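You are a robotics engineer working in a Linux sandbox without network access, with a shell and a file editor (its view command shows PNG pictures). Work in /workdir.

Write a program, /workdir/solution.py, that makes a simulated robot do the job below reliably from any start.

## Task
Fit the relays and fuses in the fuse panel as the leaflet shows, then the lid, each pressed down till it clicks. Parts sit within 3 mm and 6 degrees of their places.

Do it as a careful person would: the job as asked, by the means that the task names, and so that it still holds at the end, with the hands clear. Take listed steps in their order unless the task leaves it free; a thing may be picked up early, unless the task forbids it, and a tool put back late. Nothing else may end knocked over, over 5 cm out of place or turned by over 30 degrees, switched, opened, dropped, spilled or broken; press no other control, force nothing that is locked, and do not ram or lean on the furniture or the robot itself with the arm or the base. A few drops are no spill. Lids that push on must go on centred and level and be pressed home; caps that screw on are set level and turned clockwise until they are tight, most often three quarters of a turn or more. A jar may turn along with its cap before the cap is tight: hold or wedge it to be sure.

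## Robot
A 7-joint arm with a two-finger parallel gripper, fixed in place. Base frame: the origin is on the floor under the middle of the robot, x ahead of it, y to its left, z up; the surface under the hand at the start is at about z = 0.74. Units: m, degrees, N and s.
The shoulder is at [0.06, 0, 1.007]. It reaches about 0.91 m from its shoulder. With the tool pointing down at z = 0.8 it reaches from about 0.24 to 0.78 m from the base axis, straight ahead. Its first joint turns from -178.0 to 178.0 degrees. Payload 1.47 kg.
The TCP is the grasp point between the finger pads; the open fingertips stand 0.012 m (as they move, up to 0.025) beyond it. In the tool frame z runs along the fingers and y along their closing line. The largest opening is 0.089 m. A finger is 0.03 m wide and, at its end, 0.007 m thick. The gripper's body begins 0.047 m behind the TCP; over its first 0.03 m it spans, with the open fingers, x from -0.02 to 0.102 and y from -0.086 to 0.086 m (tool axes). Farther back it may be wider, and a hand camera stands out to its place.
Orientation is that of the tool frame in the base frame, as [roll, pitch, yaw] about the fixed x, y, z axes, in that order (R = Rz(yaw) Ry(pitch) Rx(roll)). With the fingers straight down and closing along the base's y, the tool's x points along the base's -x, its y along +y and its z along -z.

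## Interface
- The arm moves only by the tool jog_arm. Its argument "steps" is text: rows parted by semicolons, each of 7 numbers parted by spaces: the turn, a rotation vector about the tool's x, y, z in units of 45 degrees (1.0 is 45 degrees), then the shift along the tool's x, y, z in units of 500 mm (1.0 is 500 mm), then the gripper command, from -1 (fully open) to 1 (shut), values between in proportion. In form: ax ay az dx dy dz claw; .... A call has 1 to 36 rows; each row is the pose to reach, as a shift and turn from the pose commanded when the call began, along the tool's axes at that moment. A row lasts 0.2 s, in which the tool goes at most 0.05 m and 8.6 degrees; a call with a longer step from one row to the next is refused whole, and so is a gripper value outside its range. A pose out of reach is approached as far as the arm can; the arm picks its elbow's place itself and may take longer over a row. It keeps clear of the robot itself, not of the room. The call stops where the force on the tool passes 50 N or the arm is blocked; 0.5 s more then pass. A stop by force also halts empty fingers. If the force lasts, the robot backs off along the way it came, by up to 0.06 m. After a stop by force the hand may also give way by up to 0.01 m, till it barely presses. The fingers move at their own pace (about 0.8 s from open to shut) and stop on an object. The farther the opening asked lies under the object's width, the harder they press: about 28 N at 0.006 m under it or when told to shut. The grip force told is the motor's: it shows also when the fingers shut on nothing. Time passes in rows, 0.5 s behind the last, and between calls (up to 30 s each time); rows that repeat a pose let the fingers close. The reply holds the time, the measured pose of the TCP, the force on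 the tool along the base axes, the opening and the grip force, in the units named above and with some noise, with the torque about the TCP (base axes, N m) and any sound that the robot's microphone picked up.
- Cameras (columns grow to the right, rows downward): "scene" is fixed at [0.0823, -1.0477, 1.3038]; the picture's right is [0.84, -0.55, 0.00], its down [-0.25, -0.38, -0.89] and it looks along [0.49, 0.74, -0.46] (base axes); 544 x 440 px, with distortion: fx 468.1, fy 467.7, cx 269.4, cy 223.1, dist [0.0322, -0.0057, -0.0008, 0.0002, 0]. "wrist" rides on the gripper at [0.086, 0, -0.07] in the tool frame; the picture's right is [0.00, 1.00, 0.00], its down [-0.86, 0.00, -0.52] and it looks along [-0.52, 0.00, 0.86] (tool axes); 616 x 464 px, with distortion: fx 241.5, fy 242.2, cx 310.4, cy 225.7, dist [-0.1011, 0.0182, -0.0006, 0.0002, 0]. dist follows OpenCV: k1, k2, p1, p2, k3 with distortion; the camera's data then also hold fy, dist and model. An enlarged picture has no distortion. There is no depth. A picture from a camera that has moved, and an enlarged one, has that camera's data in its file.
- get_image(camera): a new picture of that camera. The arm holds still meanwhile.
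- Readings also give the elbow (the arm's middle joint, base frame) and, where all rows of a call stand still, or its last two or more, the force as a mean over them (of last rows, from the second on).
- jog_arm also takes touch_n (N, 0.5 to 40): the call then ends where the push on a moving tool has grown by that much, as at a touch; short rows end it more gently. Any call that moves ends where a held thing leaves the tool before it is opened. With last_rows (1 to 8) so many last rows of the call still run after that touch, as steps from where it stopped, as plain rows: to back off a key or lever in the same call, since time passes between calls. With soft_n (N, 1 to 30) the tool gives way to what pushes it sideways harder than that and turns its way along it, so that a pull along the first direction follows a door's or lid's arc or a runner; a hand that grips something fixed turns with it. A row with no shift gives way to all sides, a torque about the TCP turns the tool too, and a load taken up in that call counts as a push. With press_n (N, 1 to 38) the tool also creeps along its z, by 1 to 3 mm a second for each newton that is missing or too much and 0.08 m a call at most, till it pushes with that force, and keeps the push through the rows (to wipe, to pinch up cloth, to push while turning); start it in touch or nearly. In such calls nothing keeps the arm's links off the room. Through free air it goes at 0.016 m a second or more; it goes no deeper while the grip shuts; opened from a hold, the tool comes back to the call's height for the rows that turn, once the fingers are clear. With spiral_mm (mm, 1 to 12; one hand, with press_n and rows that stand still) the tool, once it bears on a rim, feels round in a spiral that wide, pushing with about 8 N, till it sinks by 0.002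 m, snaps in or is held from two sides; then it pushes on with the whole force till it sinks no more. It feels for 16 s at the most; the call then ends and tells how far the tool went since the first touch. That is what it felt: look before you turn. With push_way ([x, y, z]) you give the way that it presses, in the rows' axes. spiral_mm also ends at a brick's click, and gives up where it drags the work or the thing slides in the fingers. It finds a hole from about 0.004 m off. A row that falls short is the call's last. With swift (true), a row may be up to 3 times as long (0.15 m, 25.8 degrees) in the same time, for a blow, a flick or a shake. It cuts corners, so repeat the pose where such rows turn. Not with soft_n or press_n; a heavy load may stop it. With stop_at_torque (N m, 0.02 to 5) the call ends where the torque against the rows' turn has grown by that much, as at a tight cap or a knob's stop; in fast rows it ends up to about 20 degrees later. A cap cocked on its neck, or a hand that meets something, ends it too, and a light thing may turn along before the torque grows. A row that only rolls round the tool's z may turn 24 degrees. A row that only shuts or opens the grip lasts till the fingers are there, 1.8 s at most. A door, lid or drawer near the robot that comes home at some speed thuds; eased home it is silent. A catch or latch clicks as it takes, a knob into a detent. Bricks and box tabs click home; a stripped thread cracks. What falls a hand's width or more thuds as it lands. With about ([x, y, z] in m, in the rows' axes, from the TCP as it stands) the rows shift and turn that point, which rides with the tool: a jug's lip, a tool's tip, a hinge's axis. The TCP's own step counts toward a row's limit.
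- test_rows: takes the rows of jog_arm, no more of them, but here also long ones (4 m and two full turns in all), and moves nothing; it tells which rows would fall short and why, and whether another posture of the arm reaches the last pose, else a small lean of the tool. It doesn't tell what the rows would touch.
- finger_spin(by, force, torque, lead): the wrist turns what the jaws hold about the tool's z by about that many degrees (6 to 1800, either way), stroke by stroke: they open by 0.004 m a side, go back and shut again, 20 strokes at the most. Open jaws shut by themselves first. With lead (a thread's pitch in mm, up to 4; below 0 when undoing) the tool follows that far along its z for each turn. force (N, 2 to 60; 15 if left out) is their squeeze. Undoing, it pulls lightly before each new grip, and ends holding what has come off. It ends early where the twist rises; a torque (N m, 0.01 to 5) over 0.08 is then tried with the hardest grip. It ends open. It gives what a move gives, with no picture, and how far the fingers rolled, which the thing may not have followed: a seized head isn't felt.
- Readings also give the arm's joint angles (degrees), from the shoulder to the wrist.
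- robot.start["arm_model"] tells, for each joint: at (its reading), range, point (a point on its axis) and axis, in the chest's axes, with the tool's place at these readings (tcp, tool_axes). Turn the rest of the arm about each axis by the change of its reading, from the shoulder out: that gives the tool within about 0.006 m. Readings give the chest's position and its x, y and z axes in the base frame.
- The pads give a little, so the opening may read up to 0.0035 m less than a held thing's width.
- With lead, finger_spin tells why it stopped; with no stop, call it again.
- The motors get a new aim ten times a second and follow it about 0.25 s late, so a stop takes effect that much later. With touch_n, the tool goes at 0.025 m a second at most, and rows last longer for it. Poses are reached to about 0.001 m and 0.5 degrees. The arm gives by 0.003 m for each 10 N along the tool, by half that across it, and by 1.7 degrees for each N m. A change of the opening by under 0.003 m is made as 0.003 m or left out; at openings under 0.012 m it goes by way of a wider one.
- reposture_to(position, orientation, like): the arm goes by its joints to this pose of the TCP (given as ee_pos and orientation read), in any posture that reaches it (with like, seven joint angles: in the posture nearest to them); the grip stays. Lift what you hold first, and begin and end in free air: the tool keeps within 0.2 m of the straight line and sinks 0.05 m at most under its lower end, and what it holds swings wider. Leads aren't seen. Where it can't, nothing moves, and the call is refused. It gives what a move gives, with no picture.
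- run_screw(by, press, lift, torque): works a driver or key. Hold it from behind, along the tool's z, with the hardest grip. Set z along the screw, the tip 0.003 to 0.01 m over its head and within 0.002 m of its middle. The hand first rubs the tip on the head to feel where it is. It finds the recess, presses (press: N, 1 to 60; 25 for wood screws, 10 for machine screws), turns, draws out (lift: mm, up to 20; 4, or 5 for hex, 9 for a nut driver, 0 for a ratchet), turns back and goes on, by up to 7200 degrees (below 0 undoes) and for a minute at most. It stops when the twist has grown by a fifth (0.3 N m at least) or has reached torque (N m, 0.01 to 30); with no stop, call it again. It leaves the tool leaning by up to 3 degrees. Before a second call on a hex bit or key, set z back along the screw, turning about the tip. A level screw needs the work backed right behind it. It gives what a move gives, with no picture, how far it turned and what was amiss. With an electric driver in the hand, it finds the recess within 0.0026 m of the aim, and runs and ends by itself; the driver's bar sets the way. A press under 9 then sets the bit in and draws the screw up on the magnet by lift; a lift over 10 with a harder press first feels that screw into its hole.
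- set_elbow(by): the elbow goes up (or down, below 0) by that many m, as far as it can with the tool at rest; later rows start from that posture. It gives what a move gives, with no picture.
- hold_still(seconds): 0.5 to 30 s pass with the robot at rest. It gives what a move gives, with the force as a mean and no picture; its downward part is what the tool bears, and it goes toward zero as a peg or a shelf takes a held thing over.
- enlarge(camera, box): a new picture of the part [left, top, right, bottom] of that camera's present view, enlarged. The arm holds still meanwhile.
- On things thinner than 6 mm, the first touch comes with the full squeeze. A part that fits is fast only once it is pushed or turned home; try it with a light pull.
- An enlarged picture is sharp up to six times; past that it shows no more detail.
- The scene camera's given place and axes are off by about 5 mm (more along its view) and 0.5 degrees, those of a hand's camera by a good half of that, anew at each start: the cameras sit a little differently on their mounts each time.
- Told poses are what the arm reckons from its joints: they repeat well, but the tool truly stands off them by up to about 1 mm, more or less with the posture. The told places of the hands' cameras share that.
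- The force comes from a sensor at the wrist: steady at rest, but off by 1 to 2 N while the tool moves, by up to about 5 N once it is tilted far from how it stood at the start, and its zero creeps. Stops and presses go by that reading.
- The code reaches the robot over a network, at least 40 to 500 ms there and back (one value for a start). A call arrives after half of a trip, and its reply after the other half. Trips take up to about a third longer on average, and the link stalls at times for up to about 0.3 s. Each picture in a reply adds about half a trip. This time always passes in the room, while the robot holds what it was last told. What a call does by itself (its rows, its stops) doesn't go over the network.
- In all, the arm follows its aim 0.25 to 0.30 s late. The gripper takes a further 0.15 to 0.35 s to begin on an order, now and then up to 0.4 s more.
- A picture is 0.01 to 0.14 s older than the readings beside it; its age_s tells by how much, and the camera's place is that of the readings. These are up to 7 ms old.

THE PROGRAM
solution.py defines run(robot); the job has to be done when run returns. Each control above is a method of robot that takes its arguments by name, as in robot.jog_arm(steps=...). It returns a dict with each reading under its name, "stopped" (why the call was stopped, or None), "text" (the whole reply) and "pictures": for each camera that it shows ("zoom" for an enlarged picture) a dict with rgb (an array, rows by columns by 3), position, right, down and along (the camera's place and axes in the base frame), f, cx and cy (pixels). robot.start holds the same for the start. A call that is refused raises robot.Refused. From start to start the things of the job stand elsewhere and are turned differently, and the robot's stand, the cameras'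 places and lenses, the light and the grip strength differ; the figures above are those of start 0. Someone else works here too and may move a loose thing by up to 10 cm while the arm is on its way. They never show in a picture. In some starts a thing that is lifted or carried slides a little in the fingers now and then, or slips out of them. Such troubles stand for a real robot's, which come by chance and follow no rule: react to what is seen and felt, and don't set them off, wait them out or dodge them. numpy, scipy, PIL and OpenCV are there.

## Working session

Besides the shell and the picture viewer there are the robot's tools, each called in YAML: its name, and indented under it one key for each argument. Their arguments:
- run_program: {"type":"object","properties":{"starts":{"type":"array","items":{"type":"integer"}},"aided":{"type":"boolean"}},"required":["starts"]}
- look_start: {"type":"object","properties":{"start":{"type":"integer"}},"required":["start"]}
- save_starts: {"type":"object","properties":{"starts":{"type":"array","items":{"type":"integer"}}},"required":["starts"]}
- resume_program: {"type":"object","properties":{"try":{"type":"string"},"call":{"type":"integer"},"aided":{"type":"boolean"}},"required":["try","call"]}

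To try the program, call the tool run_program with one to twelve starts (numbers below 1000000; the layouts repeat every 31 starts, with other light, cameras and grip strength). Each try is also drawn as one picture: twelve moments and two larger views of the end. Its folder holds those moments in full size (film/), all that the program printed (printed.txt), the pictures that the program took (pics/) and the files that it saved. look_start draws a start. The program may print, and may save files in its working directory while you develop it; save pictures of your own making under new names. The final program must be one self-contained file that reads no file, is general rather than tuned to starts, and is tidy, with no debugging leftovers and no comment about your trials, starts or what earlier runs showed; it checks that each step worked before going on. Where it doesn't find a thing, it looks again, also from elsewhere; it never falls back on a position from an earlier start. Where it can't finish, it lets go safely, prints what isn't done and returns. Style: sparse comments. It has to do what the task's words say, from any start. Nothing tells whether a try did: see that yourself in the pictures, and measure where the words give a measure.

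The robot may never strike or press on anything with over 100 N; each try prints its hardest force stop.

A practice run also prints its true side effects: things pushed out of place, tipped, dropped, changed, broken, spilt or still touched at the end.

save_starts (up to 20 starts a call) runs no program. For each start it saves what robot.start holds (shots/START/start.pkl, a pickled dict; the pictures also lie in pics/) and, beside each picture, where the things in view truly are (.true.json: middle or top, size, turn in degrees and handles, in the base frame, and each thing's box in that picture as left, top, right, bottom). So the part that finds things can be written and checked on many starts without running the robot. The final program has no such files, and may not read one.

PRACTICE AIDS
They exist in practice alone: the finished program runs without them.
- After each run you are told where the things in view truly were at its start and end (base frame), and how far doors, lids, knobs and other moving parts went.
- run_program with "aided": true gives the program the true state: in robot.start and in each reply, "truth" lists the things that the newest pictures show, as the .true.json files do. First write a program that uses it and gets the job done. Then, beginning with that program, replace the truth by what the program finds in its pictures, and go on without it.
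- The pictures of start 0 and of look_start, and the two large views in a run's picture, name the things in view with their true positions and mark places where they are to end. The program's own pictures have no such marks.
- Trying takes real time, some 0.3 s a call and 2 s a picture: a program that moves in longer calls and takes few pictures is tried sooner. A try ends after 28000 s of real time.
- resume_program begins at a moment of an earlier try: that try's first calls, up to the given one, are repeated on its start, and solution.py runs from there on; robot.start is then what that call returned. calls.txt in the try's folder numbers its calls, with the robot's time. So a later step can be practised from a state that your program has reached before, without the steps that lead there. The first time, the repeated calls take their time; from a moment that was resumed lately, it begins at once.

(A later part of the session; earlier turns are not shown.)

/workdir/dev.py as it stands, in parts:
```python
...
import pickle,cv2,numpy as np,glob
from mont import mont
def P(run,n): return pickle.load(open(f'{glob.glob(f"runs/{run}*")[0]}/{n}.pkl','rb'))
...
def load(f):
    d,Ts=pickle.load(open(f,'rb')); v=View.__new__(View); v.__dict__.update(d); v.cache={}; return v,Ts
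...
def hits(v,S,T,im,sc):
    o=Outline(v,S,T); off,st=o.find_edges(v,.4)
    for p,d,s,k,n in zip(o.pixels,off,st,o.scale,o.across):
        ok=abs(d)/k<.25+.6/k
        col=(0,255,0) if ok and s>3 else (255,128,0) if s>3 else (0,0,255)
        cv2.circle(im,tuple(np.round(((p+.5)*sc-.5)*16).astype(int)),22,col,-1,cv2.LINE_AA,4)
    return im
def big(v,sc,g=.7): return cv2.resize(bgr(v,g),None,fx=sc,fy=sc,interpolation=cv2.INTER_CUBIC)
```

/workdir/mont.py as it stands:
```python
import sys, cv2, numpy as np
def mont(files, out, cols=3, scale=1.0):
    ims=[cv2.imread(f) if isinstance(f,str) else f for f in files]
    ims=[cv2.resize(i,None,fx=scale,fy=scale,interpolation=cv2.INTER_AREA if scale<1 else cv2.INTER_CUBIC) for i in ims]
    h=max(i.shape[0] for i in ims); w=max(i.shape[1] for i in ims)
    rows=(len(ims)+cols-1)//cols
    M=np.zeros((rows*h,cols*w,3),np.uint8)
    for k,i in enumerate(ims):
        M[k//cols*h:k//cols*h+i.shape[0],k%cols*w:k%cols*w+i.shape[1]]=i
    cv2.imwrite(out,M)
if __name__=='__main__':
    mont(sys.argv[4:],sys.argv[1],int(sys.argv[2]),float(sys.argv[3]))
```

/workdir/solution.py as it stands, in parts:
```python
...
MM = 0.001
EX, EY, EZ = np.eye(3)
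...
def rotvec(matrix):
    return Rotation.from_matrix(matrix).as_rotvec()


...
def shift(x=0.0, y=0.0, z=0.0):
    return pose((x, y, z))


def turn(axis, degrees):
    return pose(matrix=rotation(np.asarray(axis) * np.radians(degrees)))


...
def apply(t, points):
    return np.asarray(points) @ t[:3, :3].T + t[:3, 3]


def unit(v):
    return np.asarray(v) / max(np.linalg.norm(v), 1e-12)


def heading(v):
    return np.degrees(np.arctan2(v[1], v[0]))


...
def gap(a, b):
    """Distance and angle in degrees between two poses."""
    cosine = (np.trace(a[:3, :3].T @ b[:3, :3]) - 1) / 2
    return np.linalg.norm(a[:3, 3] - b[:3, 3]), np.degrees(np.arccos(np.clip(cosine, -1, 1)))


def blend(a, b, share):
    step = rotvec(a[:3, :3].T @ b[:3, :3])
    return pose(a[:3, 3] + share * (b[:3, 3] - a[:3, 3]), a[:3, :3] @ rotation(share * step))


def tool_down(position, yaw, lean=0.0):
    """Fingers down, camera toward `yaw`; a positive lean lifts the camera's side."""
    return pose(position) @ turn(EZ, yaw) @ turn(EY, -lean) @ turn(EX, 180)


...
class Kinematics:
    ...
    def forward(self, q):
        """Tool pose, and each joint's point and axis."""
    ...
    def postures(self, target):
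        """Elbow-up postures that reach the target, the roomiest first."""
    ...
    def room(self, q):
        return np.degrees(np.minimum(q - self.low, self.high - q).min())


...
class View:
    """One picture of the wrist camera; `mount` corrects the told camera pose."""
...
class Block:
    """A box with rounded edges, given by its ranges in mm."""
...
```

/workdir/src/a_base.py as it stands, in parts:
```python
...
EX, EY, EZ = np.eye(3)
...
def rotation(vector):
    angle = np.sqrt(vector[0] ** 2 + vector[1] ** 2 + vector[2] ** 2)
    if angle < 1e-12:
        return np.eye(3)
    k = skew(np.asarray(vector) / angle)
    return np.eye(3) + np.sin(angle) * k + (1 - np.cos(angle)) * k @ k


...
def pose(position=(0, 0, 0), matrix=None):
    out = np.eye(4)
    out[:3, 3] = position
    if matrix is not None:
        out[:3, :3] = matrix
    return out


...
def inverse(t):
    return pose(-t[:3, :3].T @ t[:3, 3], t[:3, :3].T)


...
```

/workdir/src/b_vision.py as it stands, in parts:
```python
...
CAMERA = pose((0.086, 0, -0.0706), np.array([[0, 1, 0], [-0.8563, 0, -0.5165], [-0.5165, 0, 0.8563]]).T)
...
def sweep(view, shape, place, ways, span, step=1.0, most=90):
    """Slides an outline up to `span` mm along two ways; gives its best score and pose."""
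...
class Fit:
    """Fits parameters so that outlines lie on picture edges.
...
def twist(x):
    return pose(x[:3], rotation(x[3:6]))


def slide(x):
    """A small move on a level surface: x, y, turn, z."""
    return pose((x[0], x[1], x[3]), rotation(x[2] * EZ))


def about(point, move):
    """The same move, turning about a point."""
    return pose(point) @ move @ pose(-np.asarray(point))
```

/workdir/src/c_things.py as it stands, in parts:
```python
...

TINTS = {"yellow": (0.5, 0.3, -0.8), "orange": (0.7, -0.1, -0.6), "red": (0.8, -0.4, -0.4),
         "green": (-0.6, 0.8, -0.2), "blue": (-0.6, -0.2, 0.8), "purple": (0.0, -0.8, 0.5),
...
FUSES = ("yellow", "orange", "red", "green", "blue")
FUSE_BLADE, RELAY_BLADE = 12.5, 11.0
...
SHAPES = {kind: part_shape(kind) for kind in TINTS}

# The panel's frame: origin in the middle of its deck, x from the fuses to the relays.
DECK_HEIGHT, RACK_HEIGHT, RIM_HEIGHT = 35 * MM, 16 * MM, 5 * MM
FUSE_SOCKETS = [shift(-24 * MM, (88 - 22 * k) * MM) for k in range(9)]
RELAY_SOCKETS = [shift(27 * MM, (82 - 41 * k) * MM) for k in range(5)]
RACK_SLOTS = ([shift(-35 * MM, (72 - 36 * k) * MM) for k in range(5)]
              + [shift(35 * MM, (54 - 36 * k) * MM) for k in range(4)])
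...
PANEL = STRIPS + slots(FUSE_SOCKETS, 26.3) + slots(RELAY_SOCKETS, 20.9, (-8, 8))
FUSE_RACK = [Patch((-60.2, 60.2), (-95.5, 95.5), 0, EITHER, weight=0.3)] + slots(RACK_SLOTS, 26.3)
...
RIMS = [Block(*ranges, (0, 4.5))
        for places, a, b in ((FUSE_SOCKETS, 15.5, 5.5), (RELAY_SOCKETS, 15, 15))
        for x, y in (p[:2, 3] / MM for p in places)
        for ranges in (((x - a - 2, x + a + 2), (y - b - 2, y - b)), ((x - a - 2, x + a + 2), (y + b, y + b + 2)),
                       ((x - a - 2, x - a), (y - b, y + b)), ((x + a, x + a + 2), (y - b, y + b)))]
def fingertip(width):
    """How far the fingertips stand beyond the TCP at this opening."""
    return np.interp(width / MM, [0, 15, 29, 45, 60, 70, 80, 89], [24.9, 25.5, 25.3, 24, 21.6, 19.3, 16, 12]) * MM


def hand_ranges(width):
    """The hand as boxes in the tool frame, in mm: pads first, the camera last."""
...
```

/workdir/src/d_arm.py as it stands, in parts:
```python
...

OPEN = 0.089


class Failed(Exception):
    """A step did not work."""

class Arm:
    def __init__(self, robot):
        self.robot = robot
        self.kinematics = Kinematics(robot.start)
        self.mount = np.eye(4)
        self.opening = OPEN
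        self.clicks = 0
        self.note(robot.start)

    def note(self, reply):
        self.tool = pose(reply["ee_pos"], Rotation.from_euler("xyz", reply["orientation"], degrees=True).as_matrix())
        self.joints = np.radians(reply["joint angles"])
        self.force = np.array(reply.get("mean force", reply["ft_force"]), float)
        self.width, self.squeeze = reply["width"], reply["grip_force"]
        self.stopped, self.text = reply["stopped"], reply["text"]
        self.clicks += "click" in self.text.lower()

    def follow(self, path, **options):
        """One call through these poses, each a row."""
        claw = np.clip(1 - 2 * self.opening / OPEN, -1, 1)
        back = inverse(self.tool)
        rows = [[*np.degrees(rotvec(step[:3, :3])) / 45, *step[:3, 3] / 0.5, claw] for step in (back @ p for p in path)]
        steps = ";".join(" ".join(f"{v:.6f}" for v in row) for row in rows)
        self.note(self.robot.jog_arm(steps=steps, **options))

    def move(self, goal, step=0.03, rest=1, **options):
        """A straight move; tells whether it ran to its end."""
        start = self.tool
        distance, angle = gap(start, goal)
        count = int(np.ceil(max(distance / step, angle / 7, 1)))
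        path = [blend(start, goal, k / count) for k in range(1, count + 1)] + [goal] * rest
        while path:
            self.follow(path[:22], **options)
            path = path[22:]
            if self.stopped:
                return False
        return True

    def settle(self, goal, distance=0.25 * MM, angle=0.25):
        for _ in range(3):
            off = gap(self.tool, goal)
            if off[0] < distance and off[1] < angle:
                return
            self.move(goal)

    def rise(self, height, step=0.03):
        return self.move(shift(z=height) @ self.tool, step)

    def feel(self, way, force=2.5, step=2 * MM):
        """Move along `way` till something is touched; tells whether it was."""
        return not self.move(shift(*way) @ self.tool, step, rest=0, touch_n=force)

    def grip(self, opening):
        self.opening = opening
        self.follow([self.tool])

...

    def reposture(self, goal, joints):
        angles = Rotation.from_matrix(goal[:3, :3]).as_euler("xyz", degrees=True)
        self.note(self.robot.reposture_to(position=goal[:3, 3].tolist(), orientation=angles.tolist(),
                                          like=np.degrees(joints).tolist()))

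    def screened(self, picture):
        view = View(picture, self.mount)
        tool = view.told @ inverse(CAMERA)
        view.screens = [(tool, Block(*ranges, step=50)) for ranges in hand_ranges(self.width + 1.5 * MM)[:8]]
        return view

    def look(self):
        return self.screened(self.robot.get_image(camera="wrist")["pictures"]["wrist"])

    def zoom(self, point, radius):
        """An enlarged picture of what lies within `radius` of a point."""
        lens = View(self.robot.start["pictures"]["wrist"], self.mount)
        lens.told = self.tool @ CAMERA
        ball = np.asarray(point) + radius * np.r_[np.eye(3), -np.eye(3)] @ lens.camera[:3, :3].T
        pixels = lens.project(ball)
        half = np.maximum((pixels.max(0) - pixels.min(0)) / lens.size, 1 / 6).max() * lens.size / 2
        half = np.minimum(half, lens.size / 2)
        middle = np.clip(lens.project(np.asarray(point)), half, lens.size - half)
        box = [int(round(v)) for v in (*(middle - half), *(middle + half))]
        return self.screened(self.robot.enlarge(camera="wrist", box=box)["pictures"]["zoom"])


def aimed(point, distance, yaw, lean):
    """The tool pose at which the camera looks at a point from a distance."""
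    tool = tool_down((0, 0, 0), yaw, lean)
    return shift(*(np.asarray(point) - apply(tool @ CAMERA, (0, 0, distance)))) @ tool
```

View /workdir/v/a.png

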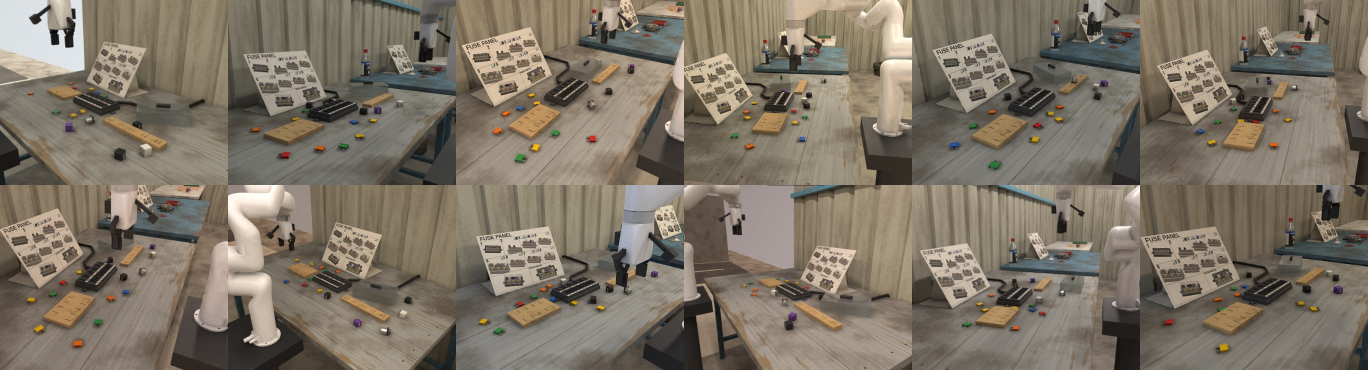

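```bash
cd /workdir; python3 - <<'E'
s=open('src/c_things.py').read()
s=s.replace('''# The panel's frame''','''
class Part:
    def __init__(self, kind, place):
        self.kind, self.place, self.shape = kind, place, SHAPES[kind]
        self.fuse = kind in FUSES
        self.blade = (FUSE_BLADE if self.fuse else RELAY_BLADE) * MM
        self.height = (22 if self.fuse else 32 if kind == "flasher" else 27) * MM
        self.half = np.array((14.5, 4.5) if self.fuse else (14, 14)) * MM
        (a, b), (c, d) = self.half / MM, (12, 0.5) if self.fuse else (9.2, 8.5)
        self.ranges = [((-a, a), (-b, b), (0, self.height / MM)), ((-c, c), (-d, d), (-self.blade / MM, 0))]
        self.corners = np.array([corner for box in self.ranges for corner in itertools.product(*box)]) * MM

    @property
    def middle(self):
        return apply(self.place, (0, 0, self.height / 2))

    @property
    def upright(self):
        return self.place[2, 2] > 0.97

    @property
    def lying(self):
        flat = max(abs(self.place[2, 1]), 0 if self.fuse else abs(self.place[2, 0])) > 0.99
        return flat and self.middle[2] < TABLE + self.half[1] + 3 * MM

    def laid(self, spot, yaw, roll=0):
        """Its pose on its side on the table, with its top toward `yaw`."""
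        place = turn(EZ, yaw + 90) @ turn(EX, 90) @ turn(EZ, roll) @ shift(z=-self.height / 2)
        return shift(spot[0], spot[1], TABLE + self.half[1]) @ place


# The panel's frame''')
s=s.replace('''TINTS = {''','''TABLE = 0.74
TINTS = {''')
open('src/c_things.py','w').write(s)
E
cat > src/d_room.py <<'E'


# -------------------------------------------------------------------- room

def boxes(place, ranges):
    """Rows of centre, half sizes and axes, for boxes given by their ranges in mm."""
    ranges = np.array(ranges, float) * MM
    axes = np.tile(place[:3, :3].T.ravel(), (len(ranges), 1))
    return np.c_[apply(place, ranges.mean(2)), (ranges[:, :, 1] - ranges[:, :, 0]) / 2, axes]


def separation(a, b):
    """For each box of a, a lower bound of its distance to the boxes of b."""
    between = b[None, :, :3] - a[:, None, :3]
    rough = (np.linalg.norm(between, axis=2) - np.linalg.norm(a[:, 3:6], axis=1)[:, None]
             - np.linalg.norm(b[:, 3:6], axis=1))
    i, j = np.nonzero(rough < 0.03)
    u, v = a[i, 6:].reshape(-1, 3, 3), b[j, 6:].reshape(-1, 3, 3)
    crossed = np.cross(u[:, :, None], v[:, None]).reshape(-1, 9, 3)
    ways = np.concatenate([u, v, crossed], 1)
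    ways = ways / np.maximum(np.linalg.norm(ways, axis=2, keepdims=True), 1e-3)
    spans = sum(np.abs(ways @ axes.transpose(0, 2, 1)) @ half[:, :, None]
                for axes, half in ((u, a[i, 3:6]), (v, b[j, 3:6])))
    rough[i, j] = (np.abs(ways @ between[i, j][:, :, None]) - spans).max((1, 2), initial=-1)
    return rough.min(1, initial=1.0)


def lowest(rows):
    return rows[:, 2] - (np.abs(rows[:, 8::3]) * rows[:, 3:6]).sum(1)


def link(a, b, radius):
    way = unit(b - a)
    side = unit(np.cross(way, EZ + 0.01 * EX))
    return np.r_[(a + b) / 2, np.linalg.norm(b - a) / 2 + radius / 2, radius, radius, way, side, np.cross(way, side)]


PANEL_RANGES = [((-60, 60), (-114, 114), (-35, -11)), ((-56, 56), (-110, 110), (-12, 0)),
                ((-42, 44), (-100, 100), (0, 5)), ((-14, 14), (-134, 134), (-35, -24))]
FUSE_RACK_RANGES = [((-60.2, 60.2), (-95.5, 95.5), (-16, 0))]
RELAY_RACK_RANGES = [((-25, 25), (-145.5, 145.5), (-16, 0))]
LID_RANGES = [((-59.5, 59.5), (-113.5, 113.5), (0, 60)), ((-7, 7), (-30, 30), (60, 74))]


class Room:
    """What is known to stand on the table."""

    def __init__(self):
        self.panel = self.fuse_rack = self.relay_rack = self.lid = None
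        self.parts, self.seated, self.others = [], [], []

    def boxes(self, without=None):
        things = [(self.panel, PANEL_RANGES), (self.fuse_rack, FUSE_RACK_RANGES),
                  (self.relay_rack, RELAY_RACK_RANGES), (self.lid, LID_RANGES), *self.others]
        things += [(part.place, part.ranges) for part in self.parts + self.seated if part is not without]
        rows = [boxes(place, ranges) for place, ranges in things if place is not None and place is not without]
        return np.concatenate(rows or [np.zeros((0, 15))])


def clearance(tool, width, obstacles, load=None):
    """The room round the hand and its load; the fingertips may be down at the table."""
    hand = boxes(tool, hand_ranges(width))
    body = hand if load is None else np.r_[hand, boxes(tool @ load[0], load[1])]
    return min(separation(body, obstacles).min(), lowest(hand[4:]).min() - TABLE)
E
git mv 2>/dev/null; mv src/d_arm.py src/e_arm.py
python3 - <<'E'
s=open('/workdir/src/e_arm.py').read()
s=s.replace('''    def __init__(self, robot):
        self.robot = robot
''','''    def __init__(self, robot, room):
        self.robot, self.room = robot, room
        self.lens = robot.start["pictures"]["wrist"]
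        self.load = None
''').replace('View(self.robot.start["pictures"]["wrist"], self.mount)','View(self.lens, self.mount)')
s=s.replace('''        self.clicks += "click" in self.text.lower()
''','''        self.clicks += "click" in self.text.lower()
        trace_reply(self, reply)  # DEV
''')
old=s[s.index('    def move(self'):s.index('    def settle(')]
s=s.replace(old,'''    def along(self, path, **options):
        """Through all these poses; tells whether it ran to its end."""
        for first in range(0, len(path), 22):
            self.follow(path[first:first + 22], **options)
            if self.stopped:
                return False
        return True

    def move(self, goal, step=0.03, rest=1, **options):
        return self.along(straight(self.tool, goal, step) + [goal] * rest, **options)

''')
s=s.replace('''class Arm:''','''def straight(start, goal, step=0.03):
    distance, angle = gap(start, goal)
    count = int(np.ceil(max(distance / step, angle / 7, 1)))
    return [blend(start, goal, k / count) for k in range(1, count + 1)]


class Arm:''')
old=s[s.index('    def reposture('):s.index('    def screened(')]
s=s.replace(old,'''    def reposture(self, goal, joints):
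        angles = Rotation.from_matrix(goal[:3, :3]).as_euler("xyz", degrees=True)
        self.note(self.robot.reposture_to(position=goal[:3, 3].tolist(), orientation=angles.tolist(),
                                          like=np.degrees(joints).tolist()))

    def posture(self, goal, obstacles=None):
        """Joint angles for a pose that keep the forearm clear, the nearest first; or None."""
        found = self.kinematics.postures(goal)
        for q in sorted(found, key=lambda q: np.abs(q - self.joints).max() + 10 * (self.kinematics.room(q) < 15)):
            if obstacles is None or self.arm_clearance(q, obstacles) > 5 * MM:
                return q
        return None

    def arm_clearance(self, joints, obstacles):
        points = self.kinematics.forward(joints)[1]
        links = np.array([link(points[3], points[5], 0.055), link(points[5], points[6], 0.04)])
        return min(separation(links, obstacles).min(), lowest(links[:1]).min() - TABLE)

    def lifted(self, tool):
        """The same pose, raised till the hand and its load pass over the things on the table."""
        body = boxes(tool, hand_ranges(0.03))
        if self.load is not None:
            body = np.r_[body, boxes(tool @ self.load[0], self.load[1])]
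        return shift(z=max(TABLE + CRUISE - lowest(body).min(), 0)) @ tool

    def route(self, stops, obstacles):
        """Poses that lead from posture to posture, or None if something is in the way."""
        path = [self.lifted(self.kinematics.forward(stops[0])[0])]
        for a, b in zip(stops, stops[1:]):
            count = int(np.ceil(np.degrees(np.abs(b - a).max()) / 1.5)) + 1
            last = None
            for q in np.linspace(a, b, count + 1)[1:]:
                tool = self.lifted(self.kinematics.forward(q)[0])
                distance, angle = gap(path[-1], tool)
                if last is not None and (distance > 0.035 or angle > 7):
                    path += straight(path[-1], last, 0.035)
                    if min(clearance(last, self.opening, obstacles, self.load), self.arm_clearance(q, obstacles)) < 4 * MM:
                        return None
                last = tool
            path += straight(path[-1], last, 0.035)
        return path

    def travel(self, goal, without=None):
        """Up, across and down to a pose that is free from above."""
        obstacles = self.room.boxes(without)
        top = self.lifted(goal)
        self.move(self.lifted(self.tool), rest=0) if gap(self.lifted(self.tool), self.tool)[0] > 2 * MM else None
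        self.check()
        end = self.posture(top, obstacles)
        if end is None:
            raise Failed("a pose is out of reach")
        bearing = heading(goal[:3, 3] + self.tool[:3, 3])
        detour = self.posture(turn(EZ, bearing) @ tool_down((0.42, 0, TABLE + 0.2), 0))
        path = self.route([self.joints, end], obstacles) or self.route([self.joints, detour, end], obstacles)
        if path is None:
            raise Failed("the way is blocked")
        self.along(path[1:-1] + straight(path[-2], top, 0.04) + [top])
        self.check()
        drift = np.degrees(np.abs(self.joints - end).max())
        trace("travel", len(path), "drift", drift, np.degrees(self.joints))  # DEV
        if drift > 25 or gap(self.tool, top)[0] > 4 * MM or gap(self.tool, top)[1] > 3:
            try:
                self.reposture(top, end)
            except self.robot.Refused:
                raise Failed("the arm found no way") from None
        if gap(top, goal)[0] > MM:
            self.descend(goal)

    def descend(self, goal):
        if not self.move(goal, 0.005, touch_n=6):
            self.move(self.lifted(self.tool))
            raise Failed("something is in the way")

    def check(self):
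        if self.stopped:
            raise Failed(self.stopped)

''')
s=s.replace("OPEN = 0.089","OPEN = 0.089\nCRUISE = 0.092")
s=s.replace("hand_ranges(self.width + 1.5 * MM)[:8]]","hand_ranges(self.width + 1.5 * MM)[:6]]\n        view.screens += [(tool, Block(*hand_ranges(self.width)[7], step=50))]")
s=s.replace('''        self.move(self.lifted(self.tool), rest=0) if gap(self.lifted(self.tool), self.tool)[0] > 2 * MM else None
        self.check()
''','''        if gap(self.lifted(self.tool), self.tool)[0] > 2 * MM:
            self.move(self.lifted(self.tool), rest=0)
            self.check()
''')
open('/workdir/src/e_arm.py','w').write(s)
E
cat > trace.py <<'E'
import os; os.environ["OPENBLAS_NUM_THREADS"]="1"
import pickle,time as _time
import numpy as np
np.set_printoptions(precision=2,suppress=True,linewidth=220)
_LOG=None; _N=[0,0]; KEEP=True
def trace(*a):
    global _LOG
    if _LOG is None: _LOG=open('log.txt','w')
    print(f'[{_N[0]}]',*[f'{x:.3g}' if isinstance(x,float) else x for x in a],file=_LOG,flush=True)
def trace_reply(a,r):
    extra=[x[:110] for x in a.text.split('\n') if x.split(':')[0] not in ('time','ee_pos','orientation','ft_force','moment','width','grip_force','joint angles','elbow','chest position','chest axes',"joints allow a turn about the tool's z of",'mean force')]
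    extra=[x.replace('the force on the tool changed by as much as was asked; the commanded pose is now the present one','TOUCH') for x in extra if x]
    if _N[0]: trace('   ',np.round(a.tool[:3,3]*1e3,1),'F',a.force.round(1),'w',a.width,*extra)
def counted(robot):
    class R:
        def __getattr__(s,n):
            f=getattr(robot,n)
            if n in('start','Refused'): return f
            def g(**k):
                _N[0]+=1; r=f(**k); s.last=r
                if 'truth' in r: s.truth=r['truth']
                return r
            return g
    return R()
def show(D): return np.r_[D[:3,3]*1e3,np.degrees(rotvec(D[:3,:3]))]
def keep(name,view,*items,**data):
    if not KEEP: return
    name=f'k{_N[0]:04d}_{name}'
    d=dict(view.__dict__); d['rgb']=view.rgb.astype(np.uint8); d['cache']={}; d['screens']=[(T,(np.c_[s.middle-s.half,s.middle+s.half]*1e3).tolist()) for T,s in view.screens]
    d['rgb']=cv2.imencode('.png',d['rgb'])[1]
    pickle.dump((d,items,data),open(name+'.pkl','wb'))
E
cat > build.py <<'E'
import glob,sys
src=''.join(open(f).read() for f in sorted(glob.glob('src/[a-z]_*.py')))
if sys.argv[1]=='final': out=''.join(l for l in src.splitlines(True) if not l.rstrip().endswith('# DEV'))
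else: out=open('trace.py').read()+src+'\n'+open(sys.argv[1]).read()
open('solution.py','w').write(out); compile(out,'solution.py','exec')
E
cat >> dev.py <<'E'
def trace(*a): pass
def keep(*a,**k): pass
def trace_reply(*a): pass
def K(run,pat):
    out=[]
    for f in sorted(glob.glob(f'runs/{run}*/k*{pat}*.pkl')):
        d,items,data=pickle.load(open(f,'rb')); v=View.__new__(View); v.__dict__.update(d)
        v.rgb=cv2.imdecode(d['rgb'],1).astype(np.float32); v.screens=[(T,Block(*r,step=50)) for T,r in d['screens']]; v.name=f; out.append((v,items,data))
    return out
def shape_of(n): return SHAPES[n] if n in SHAPES else globals()[n]
def over(v,items,sc=1,g=.7):
    im=big(v,sc,g)
    for n,T in items: hits(v,shape_of(n),T,im,sc)
    cv2.putText(im,v.name.split('/')[-1][1:-4],(3,14),0,.5,(255,255,255),1); return im
def sheet(ims,cols,out='v/a.png',w=None):
    h=max(i.shape[0] for i in ims); W=max(i.shape[1] for i in ims)
    ims=[cv2.copyMakeBorder(i,0,h-i.shape[0],0,W-i.shape[1],cv2.BORDER_CONSTANT) for i in ims]
    ims+= [0*ims[0]]*(-len(ims)%cols)
    im=np.vstack([np.hstack(ims[k:k+cols]) for k in range(0,len(ims),cols)])
    if w: im=cv2.resize(im,None,fx=w/im.shape[1],fy=w/im.shape[1],interpolation=cv2.INTER_AREA)
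    cv2.imwrite(out,im)
E
sed -i 's/^from mont import mont$//' dev.py; python3 -c "from dev import *"
```

```text
(no output)
```

```bash
cd /workdir; cat > src/h_hands.py <<'E'


# ---------------------------------------------------------------- handling

PINCH = 8 * MM
TILT = -23.0
HALF_TURN = turn(EZ, 180)
NUDGES = np.array([(0, 0), (0, 0), (0, 1.2), (0, -1.2), (1.6, 0), (-1.6, 0), (0, 2.4), (0, -2.4),
                   (1.6, 1.2), (-1.6, -1.2), (1.6, -1.2), (-1.6, 1.2)]) * MM


class Grip:
    """Where the tool goes to take a part, how wide the part is there, and how far the fingers open."""

    def __init__(self, tool, span, opening, floor=None):
        self.tool, self.span, self.opening, self.floor = tool, span, opening, floor


def corner_grip(corner, yaw, lean, span, opening):
    """A grip whose lowest fingertip edge stands on the table at `corner`."""
    side = 15 * MM if lean > 0 else -15 * MM
    tool = tool_down((corner[0], corner[1], TABLE), yaw, lean) @ shift(side, 0, -fingertip(span))
    return Grip(tool, span, opening, TABLE)


def clamped(part, held):
    """A part's pose in the tool frame once the pads have squared and centred it."""
    axis = held[:3, np.abs(held[1, :3]).argmax()]
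    middle = apply(held, (0, 0, part.height / 2))
    square = pose(matrix=rotation(np.cross(axis * np.sign(axis[1]), EY)))
    return shift(y=-middle[1]) @ about(middle, square) @ held


class Hands:
    """The steps that take, stand and seat one part."""

    def __init__(self, arm, room):
        self.arm, self.room = arm, room
        self.held = None

    def hold(self, part, held):
        self.held = held
        self.arm.load = held, part.ranges

    def take(self, part, grip):
        arm = self.arm
        if abs(arm.opening - grip.opening) > MM:
            arm.grip(grip.opening)
        if grip.floor is None:
            arm.travel(grip.tool, part)
            arm.settle(grip.tool, 0.4 * MM, 0.5)
        else:
            arm.travel(shift(z=4 * MM) @ grip.tool, part)
            arm.feel((0, 0, -8 * MM))
            arm.rise(fingertip(grip.span) - fingertip(grip.opening) + 0.4 * MM)
        arm.grip(grip.span - PINCH)
        trace("took", part.kind, arm.width, show(inverse(grip.tool) @ arm.tool))  # DEV
        if abs(arm.width - grip.span) > 3.5 * MM:
            self.let_go(grip.opening)
            raise Failed(f"the {part.kind} part was not gripped")
        self.span = arm.width
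        self.hold(part, clamped(part, inverse(arm.tool) @ part.place))
        self.room.parts.remove(part)
        arm.rise(16 * MM, 4 * MM)

    def let_go(self, opening):
        self.arm.grip(opening)
        self.held = self.arm.load = None
        self.arm.move(self.arm.lifted(shift(z=20 * MM) @ self.arm.tool), 0.015, rest=0)

    def release(self, part):
        part.place = self.arm.tool @ self.held
        self.let_go(self.span + 8 * MM)

    def inspect(self, part, radius=0.05):
        """A picture of the held part, from which its pose in the fingers is found anew."""
        arm = self.arm
        if arm.width < self.span - 3 * MM:
            raise Failed(f"the {part.kind} part has slipped out")
        view = arm.zoom(apply(arm.tool @ self.held, (0, 0, 5 * MM)), radius)
        tool = view.told @ inverse(CAMERA)
        middle = apply(self.held, (0, 0, part.height / 2))

        def refine(held):
            fit = Fit(lambda x: [(view, part.shape, tool @ about(middle, twist(x)) @ held)],
                      (0.001, 0.001, 0.001, 0.01, 0.06, 0.01), reaches=(1.5, 1.0, 0.6, 0.4, 0.4))
            return fit, about(middle, twist(fit.x)) @ held

        guesses = sorted((sweep(view, part.shape, tool @ about(middle, turn(EY, angle)) @ self.held,
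                                (tool[:3, 0], tool[:3, 2]), 7, 0.7) for angle in range(-18, 19, 3)), key=lambda g: -g[0])
        fits = [refine(self.held)] + [refine(inverse(tool) @ place) for _, place in guesses[:3]]
        fit, held = max(fits, key=lambda f: f[0].evidence + 4 * (f is fits[0]))
        trace("inspect", [(round(f.support, 2), round(f.evidence)) for f, _ in fits], show(inverse(self.held) @ held))  # DEV
        keep("inhand", view, (part.kind, tool @ held), prior=tool @ self.held)  # DEV
        if fit.support > 0.5:
            self.hold(part, held)
        view.screens += [(tool @ self.held, solid) for solid in part.shape]
        return view

    def aim(self, part, seat, find_fixture, hover):
        """Brings the blades square over a seat; gives the seat as it is seen from here."""
        arm = self.arm
        for _ in range(3):
            fixture = find_fixture(self.inspect(part))
            goal = fixture @ seat @ shift(z=part.blade + hover) @ inverse(self.held)
            miss = inverse(fixture @ seat) @ arm.tool @ self.held @ shift(z=-part.blade)
            trace("aim miss", show(miss))  # DEV
            arm.move(goal, 0.01)
            arm.settle(goal)
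            if np.linalg.norm(miss[:2, 3]) < 1.5 * MM and gap(miss, np.eye(4))[1] < 3:
                break
        return fixture @ seat

    def enter(self, part, seat, find_fixture):
        """Lowers the blades into their slots; gives the seat's pose."""
        arm = self.arm
        for count, nudge in enumerate(NUDGES):
            if count < 2:
                place = self.aim(part, seat, find_fixture, 2.5 * MM)
            else:
                goal = place @ shift(*nudge, part.blade + 2 * MM) @ inverse(self.held)
                arm.move(goal, 0.01)
                arm.settle(goal)
            arm.feel((0, 0, -(part.blade + 4 * MM)))
            height = (inverse(place) @ arm.tool @ self.held)[2, 3]
            trace("enter", count, show(inverse(place) @ arm.tool @ self.held))  # DEV
            if height < part.blade - 3.5 * MM:
                return place
            arm.rise(2.5 * MM)
        raise Failed(f"the {part.kind} part does not go into its slots")

    def seen_rack(self, view):
        self.room.fuse_rack = refit(view, FUSE_RACK, self.room.fuse_rack)
        return self.room.fuse_rack

    def seen_panel(self, view):
        panel = self.room.panel
        view.screens += [(panel, rim) for rim in RIMS]
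        view.screens += [(part.place, part.shape[0]) for part in self.room.seated]
        return refit(view, PANEL, panel)


def refit(view, shape, place):
    """A fixture's pose as this view shows it, if it shows enough."""
    fit = Fit(lambda x: [(view, shape, place @ slide(x))], (0.002, 0.002, 0.005, 0.0005))
    trace("refit", show(slide(fit.x)), fit.support, fit.seen)  # DEV
    keep("refit", view, ("PANEL" if shape is PANEL else "FUSE_RACK", place @ slide(fit.x)))  # DEV
    return place @ slide(fit.x) if fit.support > 0.5 and fit.seen > 25 else place
E
cat > ex3.py <<'E'
M0=twist(np.r_[np.array([2.65,2.72,-.2])*MM,np.radians([-.2,-.03,-.55])])
def look_part(a,part,yaw,lean=10):
    T=aimed(part.middle,.17,yaw,lean); a.travel(T); v=a.zoom(part.middle,.04)
    c=sorted((sweep(v,part.shape,about(part.middle,turn(EZ,t))@part.place@turn(EZ,r),[EX,EY],6,.7) for t in (-6,-3,0,3,6) for r in ((0,) if part.fuse or part.upright else (0,90))),key=lambda g:-g[0])
    T1=c[0][1]; m=part.middle
    f=Fit(lambda x:[(v,part.shape,about(m,slide(x))@T1)],[.002,.002,.05,.001],reaches=(1,.6,.4,.4)); part.place=about(m,slide(f.x))@T1
    trace('look',part.kind,f.support,f.evidence,part.middle*1e3,f.x*1e3,[int(s) for s,_ in c]); keep('look',v,(part.kind,part.place))
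def run(robot):
    robot=counted(robot); room=Room(); a=Arm(robot,room); a.mount=M0; h=Hands(a,room)
    room.panel=pose((0.5801,-0.1015,0.775))@turn(EZ,-0.257)@shift(.023)
    room.fuse_rack=room.panel@shift(-.020,.270,-.019); room.relay_rack=room.panel@shift(-.074,-.320,-.019)
    todo=[('yellow',(0.4225,-0.079),144,.006,FUSE_SOCKETS[1]),('purple',(.366,-.405),149,.0055,RELAY_SOCKETS[3]),('black',(.441,-.176),None,.0055,RELAY_SOCKETS[0]),('flasher',(.564,-.617),65,.0055,RELAY_SOCKETS[4])]
    for kind,xy,yaw,d,sock in todo:
      try:
        if yaw is None:
            t=[t for t in robot.start['truth'] if t['name'].startswith(kind) and abs(t['centre'][1]-xy[1])<.01][0]; yaw=t['yaw']%180; trace(t)
        part=Part(kind,None); best=[]
        T=aimed((*xy,.75),.17,heading(xy),10); a.travel(T); v=a.zoom((*xy,.75),.04)
        for y in (yaw,yaw+180):
            for r in ((0,) if part.fuse else (0,90)):
                best.append(sweep(v,part.shape,part.laid(np.array(xy)+d*np.array([np.cos(np.radians(y)),np.sin(np.radians(y))]),y,r),[EX,EY],5,.7))
        trace([int(s) for s,_ in best]); part.place=max(best,key=lambda g:g[0])[1]; room.parts.append(part)
        look_part(a,part,heading(xy))
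        axis=part.place[:3,2]; span=2*part.half[0]
        g=corner_grip(part.place[:3,3]+axis*(.025 if part.fuse else .021),heading(axis),TILT,span,span+.014)
        trace('postures',len(a.kinematics.postures(g.tool)))
        h.take(part,g)
        seat=RACK_SLOTS[1] if part.fuse else shift(0,.05,0)
        seats=[seat@turn(EZ,k) for k in ((0,180) if part.fuse else (0,90,180,270))]
        seat=max(seats,key=lambda s:(room.fuse_rack@s@inverse(h.held))[1,2])
        a.travel(room.fuse_rack@seat@shift(z=part.blade+.006)@inverse(h.held))
        if part.fuse: h.enter(part,seat,h.seen_rack)
        else:
            h.aim(part,seat,h.seen_rack,.003); a.feel((0,0,-.008)); trace('stood',show(inverse(room.fuse_rack@seat)@a.tool@h.held))
        h.release(part); room.parts.append(part)
        part.place=room.fuse_rack@seat@shift(z=0 if part.fuse else part.blade)
        yaw=max((heading(part.place[:3,1])+k for k in (0,180)),key=lambda y:np.cos(np.radians(y+60)))
        look_part(a,part,yaw,0)
        span=.026 if kind=='flasher' else 2*part.half[0]
        yaw=max((heading(part.place[:3,1])+k for k in (0,180)),key=lambda y:np.cos(np.radians(y+60)))
        g=Grip(tool_down(part.place[:3,3]+[0,0,.008+fingertip(span)],yaw),span,span+.012)
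        h.take(part,g)
        seat=max((sock@turn(EZ,k) for k in (0,180)),key=lambda s:-(room.panel@s@inverse(h.held))[1,0])
        a.travel(room.panel@seat@shift(z=part.blade+.008)@inverse(h.held))
        place=h.enter(part,seat,h.seen_panel)
        for n in (10,20,30,38):
            c=a.clicks; a.follow([a.tool]*8,press_n=n); trace('press',n,show(inverse(place)@a.tool@h.held))
            if a.clicks>c: break
        h.release(part); part.place=place; room.seated.append(part)
        a.travel(aimed(part.middle,.15,yaw,-15)); v=a.zoom(part.middle,.05)
        f=Fit(lambda x:[(v,part.shape,place@twist(x))],[.0005,.0005,.003,.03,.01,.01]); trace('seat',show(twist(f.x)),f.support); keep('seat',v,(kind,place@twist(f.x)))
      except Failed as e:
        trace('FAILED',e); print('failed',kind,e); return
E
python3 build.py ex3.py
```

```text
(no output)
```

run_program:
  starts: [0]
  aided: true

```text
start 0: the program ran to its end; ended at 402 s after 262 calls; force stops 0; side effects: none; picture: runs/010_start0/film.png
truly, at the start (base frame, m): blue sixty amp fuse middle [0.715, -0.103, 0.744], turned -80.0 degrees; yellow twenty amp fuse middle [0.501, -0.2, 0.744], turned -100.0 degrees; orange forty amp fuse middle [0.739, 0.018, 0.744], turned -123.0 degrees; green thirty amp fuse middle [0.7, 0.084, 0.744], turned -114.0 degrees; yellow twenty amp fuse middle [0.469, 0.1, 0.744], turned 17.0 degrees; red fifty amp fuse middle [0.734, 0.307, 0.744], turned 115.0 degrees; green thirty amp fuse middle [0.391, 0.213, 0.744], turned -75.0 degrees; yellow twenty amp fuse middle [0.422, -0.079, 0.744], turned -36.0 degrees; orange forty amp fuse middle [0.73, -0.039, 0.744], turned -11.0 degrees; black relay middle [0.441, -0.176, 0.754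], turned -94.0 degrees; white relay middle [0.424, -0.305, 0.754], turned -81.0 degrees; black relay middle [0.412, -0.567, 0.754], turned -133.0 degrees; purple relay middle [0.366, -0.405, 0.754], turned -31.0 degrees; flasher relay middle [0.564, -0.617, 0.754], turned -115.0 degrees; panel lid middle [0.708, -0.523, 0.777], turned -114.0 degrees
truly, at the end (base frame, m): blue sixty amp fuse middle [0.715, -0.103, 0.744], turned -80.0 degrees; yellow twenty amp fuse middle [0.501, -0.2, 0.744], turned -100.0 degrees; orange forty amp fuse middle [0.739, 0.018, 0.744], turned -123.0 degrees; green thirty amp fuse middle [0.7, 0.084, 0.744], turned -114.0 degrees; yellow twenty amp fuse middle [0.469, 0.1, 0.744], turned 17.0 degrees; red fifty amp fuse middle [0.734, 0.307, 0.744], turned 115.0 degrees; green thirty amp fuse middle [0.391, 0.213, 0.744], turned -75.0 degrees; yellow twenty amp fuse middle [0.582, -0.034, 0.783], turned -90.0 degrees; orange forty amp fuse middle [0.73, -0.039, 0.744], turned -11.0 degrees; black relay middle [0.632, -0.018, 0.782], turned -90.0 degrees; white relay middle [0.424, -0.305, 0.754], turned -81.0 degrees; black relay middle [0.412, -0.567, 0.754], turned -133.0 degrees; purple relay middle [0.633, -0.141, 0.786], turned -90.0 degrees; flasher relay middle [0.564, -0.617, 0.754], turned -115.0 degrees; panel lid middle [0.708, -0.523, 0.777], turned -114.0 degrees; leaflet middle [0.911, -0.076, 0.873], turned -83.0 degrees
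failed flasher a pose is out of reach
```

```bash
cd /workdir; grep -v '^\[[0-9]*\]     \[' runs/010_start0/log.txt | sed 's/np.float64//g' | cut -c1-170; grep -i 'click\|sound' runs/010_start0/log.txt | cut -c1-250
```

```text
[2] travel 30 drift 42.7 [-52.2 -22.4  42.6 155.9  28.1  34.  -22.7]
[5] [56, -2]
[7] travel 2 drift 0.363 [-12.3 -18.9  -0.1 159.    0.7  29.9  -2.5]
[9] look yellow 0.928 62.8 [415.17 -76.61 744.71] [  0.13   0.07 -15.12   0.21] [63, 53, 47, 32, 30]
[9] postures 1
[13] travel 30 drift 20.5 [   3.   -22.9  -15.8  164.3  -43.9   21.9 -116.7]
[17] took yellow 0.0289 [-0.48  0.26 -0.07  0.25 -0.1   0.12]
[20] travel 19 drift 18.7 [   8.3   26.8  -12.6  116.9   76.9   77.6 -142.7]
[22] inspect [((0.45), 4), ((0.88), 40), ((0.91), 42), ((0.87), 39)] [-0.26 -0.1  -5.31  0.42  0.1   0.  ]
[22] refit [1.29 0.42 1.15 0.   0.   0.13] 0.989 189
[22] aim miss [ 1.76  0.19 -0.13  0.41 -0.13 -0.32]
[26] inspect [((0.97), 47), ((0.86), 38), ((0.79), 32), ((0.88), 39)] [-0.05  0.16 -0.24  0.81  0.17  0.08]
[26] refit [ 0.08  0.03  0.24  0.    0.   -0.01] 0.996 192
[26] aim miss [0.12 0.28 1.86 0.82 0.32 0.32]
[31] enter 0 [-0.36 -0.55  9.5   0.02  0.02 -0.34]
[33] inspect [((0.94), 44), ((0.93), 44), ((0.92), 43), ((0.81), 34)] [ 0.06 -0.41 -0.32 -0.6   0.04 -0.05]
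[33] refit [-0.32 -0.06  0.13  0.    0.   -0.03] 0.996 186
[33] aim miss [ 0.08 -0.04 -1.25 -0.58  0.06 -0.36]
[36] enter 1 [ 0.12 -0.13 -1.23 -0.18 -0.22  0.09]
[40] travel 34 drift 41 [ 59.9  24.3 -41.  111.1  19.9  51.9  99.2]
[43] look yellow 0.78 32.7 [548.52 204.89 767.59] [-0.14  0.32  0.32 -0.93] [26, 22, 21, 13, 13]
[46] travel 2 drift 0.377 [ 22.9  18.5  -0.2 112.3  -0.1  49.1 113.2]
[51] took yellow 0.0289 [ 0.69 -0.58 -0.41  0.4   0.1   0.25]
[54] travel 11 drift 9.78 [  5.3  15.6  -9.8 112.7   2.8  51.9  84.5]
[56] inspect [((0.78), 37), ((0.83), 42), ((0.81), 40), ((0.55), 16)] [ 0.08 -0.6  -0.64  0.4   0.17  0.21]
[56] refit [-0.11  0.35 -0.15  0.    0.   -0.02] 0.985 257
[56] aim miss [-0.04 -0.81  7.51  0.3   0.17  0.59]
[61] enter 0 [ 0.12  0.64 11.52 -0.   -0.23  0.09]
[63] inspect [((0.86), 45), ((0.85), 44), ((0.88), 48), ((0.77), 38)] [-0.03 -0.08 -0.13  0.27  0.    0.09]
[63] refit [ 0.11  0.5  -0.07  0.    0.   -0.02] 0.983 275
[63] aim miss [ 0.16  0.47  0.7   0.27 -0.23  0.18]
[68] enter 1 [-0.27  0.07 11.11 -0.13  0.07  0.18]
[74] enter 2 [ 0.33  1.11 11.2   0.27 -0.13 -0.32]
[80] enter 3 [-0.09 -0.95  8.92 -0.33 -0.23  0.18]
[81] press 10 [-1.57 -0.96  4.22 -0.33  0.07  0.08]
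[82] press 20 [-2.33 -1.32  2.62 -0.43  0.17  0.18]
[83] press 30 [-2.23 -1.32  2.52 -0.43  0.17  0.08]
[84] press 38 [-2.28 -1.04 -4.79 -0.13  0.07 -0.02]
[88] travel 4 drift 9.22 [ -3.5  19.1  -6.8 111.   20.7  54.8  67.4]
[90] seat [-0.8   0.18  1.67  1.11 -0.08  0.02] 0.536
[92] travel 16 drift 22.3 [-31.2   8.1 -22.2 130.2   7.4  32.2 -11. ]
[94] [52, 27, -5, -5]
[96] travel 2 drift 22.8 [-31.2   7.1 -22.7 131.4   7.1  32.3 -11.2]
[98] look purple 0.913 73.7 [ 357.91 -402.01  753.27] [-0.08 -0.04 -4.97 -0.73] [54, 43, 39, 31, 28, 26, 23, 18, 13, 5]
[98] postures 2
[102] travel 25 drift 33.3 [-21.6   5.4 -32.  137.8  34.3  19.4 127.3]
[107] took purple 0.0279 [-0.6   0.16 -0.   -0.02 -0.2   0.2 ]
[112] travel 46 drift 46 [ -45.7   47.7   54.8  112.1   42.8   46.8 -124.3]
[115] inspect [((0.85), 38), ((0.85), 39), ((0.86), 39), ((0.86), 39)] [-0.27  1.36 -4.04  0.77  0.01  0.03]
[115] refit [-0.11 -0.08 -0.86  0.    0.   -0.04] 0.992 146
[115] aim miss [-0.32  1.52  2.34  0.87 -0.03 -0.08]
[120] inspect [((0.88), 41), ((0.89), 41), ((0.88), 41), ((0.89), 41)] [ 0.07 -0.24 -0.66  0.19  0.02  0.05]
[120] refit [0.31 0.12 0.09 0.   0.   0.01] 0.992 146
[120] aim miss [ 0.54 -0.09  1.34  0.46 -0.17 -0.06]
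[125] stood [-0.65  0.16  9.03 -0.24 -0.27  0.32]
[129] travel 35 drift 26.5 [ 45.5  27.6 -26.5 102.   14.7  53.4 102.9]
[131] look purple 0.92 47.7 [584.33 220.   780.4 ] [-0.29  0.09  1.73 -0.85] [48, 44, 42, 26, 25]
[133] travel 2 drift 0.795 [ 23.5  25.2  -0.8 102.3   0.4  52.2 112.4]
[138] took purple 0.0279 [ 0.2  -0.17 -0.48 -0.4   0.   -0.19]
[141] travel 15 drift 10.8 [ -5.2  27.6 -10.8  95.3   6.1  57.7  72.3]
[143] inspect [((0.85), 43), ((0.91), 51), ((0.79), 38), ((0.84), 42)] [ 0.06  0.08 -0.47  2.68  0.42  0.21]
[143] refit [ 0.26  0.65 -0.02  0.    0.    0.  ] 0.99 412
[143] aim miss [-0.2   1.7   7.56  2.78  0.62  0.17]
[148] inspect [((0.8), 39), ((0.54), 13), ((0.77), 36), ((0.77), 35)] [-0.02 -0.12 -0.06 -0.17  0.08  0.12]
[148] refit [ 0.11  0.72  0.25  0.    0.   -0.  ] 0.965 395
[148] aim miss [-1.14  0.19  1.96 -0.19  0.1  -0.19]
[151] enter 0 [-0.37 -0.26  7.56 -0.19  0.2  -0.1 ]
[153] inspect [((0.75), 34), ((0.76), 34), ((0.74), 33), ((0.76), 34)] [-0.   -0.11 -0.13  0.02 -0.01  0.03]
[153] refit [ 0.26  0.52 -0.    0.    0.   -0.01] 0.957 349
[153] aim miss [-0.09 -0.31  0.09 -0.17  0.09 -0.16]
[158] enter 1 [ 0.01 -0.54  7.98  0.23 -0.21 -0.15]
[164] enter 2 [-0.42  1.61  9.48  0.13  0.49 -0.08]
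[170] enter 3 [-0.65 -0.54  6.97  0.23 -0.11 -0.05]
[171] press 10 [-1.34 -0.78  3.97  0.33 -0.11 -0.05]
[172] press 20 [-1.62 -0.82  2.67  0.43  0.19 -0.07]
[173] press 30 [-1.68 -0.86  2.56  0.53  0.29 -0.17]
[174] press 38 [-2.05 -0.72 -2.93  0.43  0.39 -0.37]
[178] travel 3 drift 9.35 [-14.5  33.1  -6.4  89.   19.2  65.   60.7]
[180] seat [-0.24  0.54  3.96 -0.48 -0.16  0.03] 0.515
[180] {'name': 'black relay', 'centre': [0.441, -0.176, 0.754], 'size': [0.028, 0.028, 0.038], 'yaw': -94.0, 'tilt': 90, 'foot_top_z': [0.74, 0.768]}
[182] travel 13 drift 6.76 [-18.3  -7.6  -6.8 148.   -0.5  29.6  -3.3]
[184] [38, 29, -3, -5]
[186] travel 2 drift 6.56 [-18.2  -8.1  -6.6 148.6  -0.9  29.5  -2.1]
[188] look black 0.879 70.1 [ 438.24 -171.83  753.68] [ 0.15 -0.13 -5.19 -0.32] [44, 33, 26, 26, 24, 22, 13, 13, 10, 8]
[188] postures 1
[191] travel 18 drift 4.04 [-11.3  -2.7  -4.  141.3 -35.1  42.3 -74.4]
[195] took black 0.0279 [ 0.1  -0.83 -0.52  0.04 -0.1   0.09]
[198] travel 16 drift 6.86 [ -13.5   32.9   15.7  109.7   69.2   65.7 -137. ]
[200] inspect [((0.91), 43), ((0.93), 45), ((0.88), 40), ((0.93), 45)] [-0.25  1.08 -3.05  0.88  0.06  0.04]
[200] refit [-0.32 -0.11  0.07  0.    0.    0.  ] 0.992 144
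[200] aim miss [-0.48  1.28  3.23  0.98 -0.02  0.41]
[205] stood [-0.24  0.    9.11 -0.12  0.1  -0.07]
[209] travel 35 drift 19.1 [ 39.   26.4 -19.1 102.   10.7  53.1 105.4]
[210] look black 0.985 53.8 [583.56 220.42 780.05] [-0.04  0.62 -3.3  -1.27] [54, 49, 46, 30, 29]
[212] travel 2 drift 19.2 [ 39.5  26.8 -19.2 101.5  10.4  53.6 106.6]
[217] took black 0.0279 [ 0.12 -0.54 -0.24 -0.1   0.1   0.22]
[220] travel 9 drift 26.1 [ 20.3  26.9 -26.1  99.4  13.6  56.8  79.5]
[223] inspect [((0.82), 40), ((0.89), 48), ((0.82), 40), ((0.69), 30)] [ 0.16 -0.3  -0.41  2.48  0.17 -0.05]
[223] refit [ 0.22  0.28  0.08  0.    0.   -0.03] 0.861 190
[223] aim miss [-0.13  0.31  7.78  2.48  0.27  0.04]
[228] enter 0 [ 0.05 -0.37  8.63 -0.22 -0.13 -0.05]
[230] inspect [((0.85), 44), ((0.85), 44), ((0.81), 40), ((0.85), 44)] [-0.03 -0.24 -0.27 -0.11  0.08  0.1 ]
[230] refit [ 0.23  0.52  0.06  0.    0.   -0.03] 0.875 163
[230] aim miss [-0.15 -0.04 -0.23 -0.32 -0.05  0.05]
[233] enter 1 [ 0.02 -0.66  7.65  0.38  0.14  0.04]
[239] enter 2 [-0.09  1.34  9.35  0.38  0.14  0.04]
[245] enter 3 [-0.14 -0.54  8.26  0.08 -0.25  0.16]
[251] enter 4 [ 0.6  -0.53  7.26  0.08 -0.15  0.15]
[252] press 10 [ 0.12 -0.74  3.86  0.08  0.14  0.04]
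[253] press 20 [-0.68 -0.64  1.36  0.08  0.14  0.14]
[254] press 30 [-1.24 -0.86 -1.55  0.38  0.24  0.04]
[255] press 38 [-1.54 -1.28 -4.25  0.18  0.24  0.04]
[259] travel 3 drift 0.607 [-9.7 26.9  2.4 99.3 16.6 56.5 73.3]
[261] seat [-0.29 -0.75 -0.88  2.63  0.15  0.23] 0.602
[262] FAILED a pose is out of reach
```

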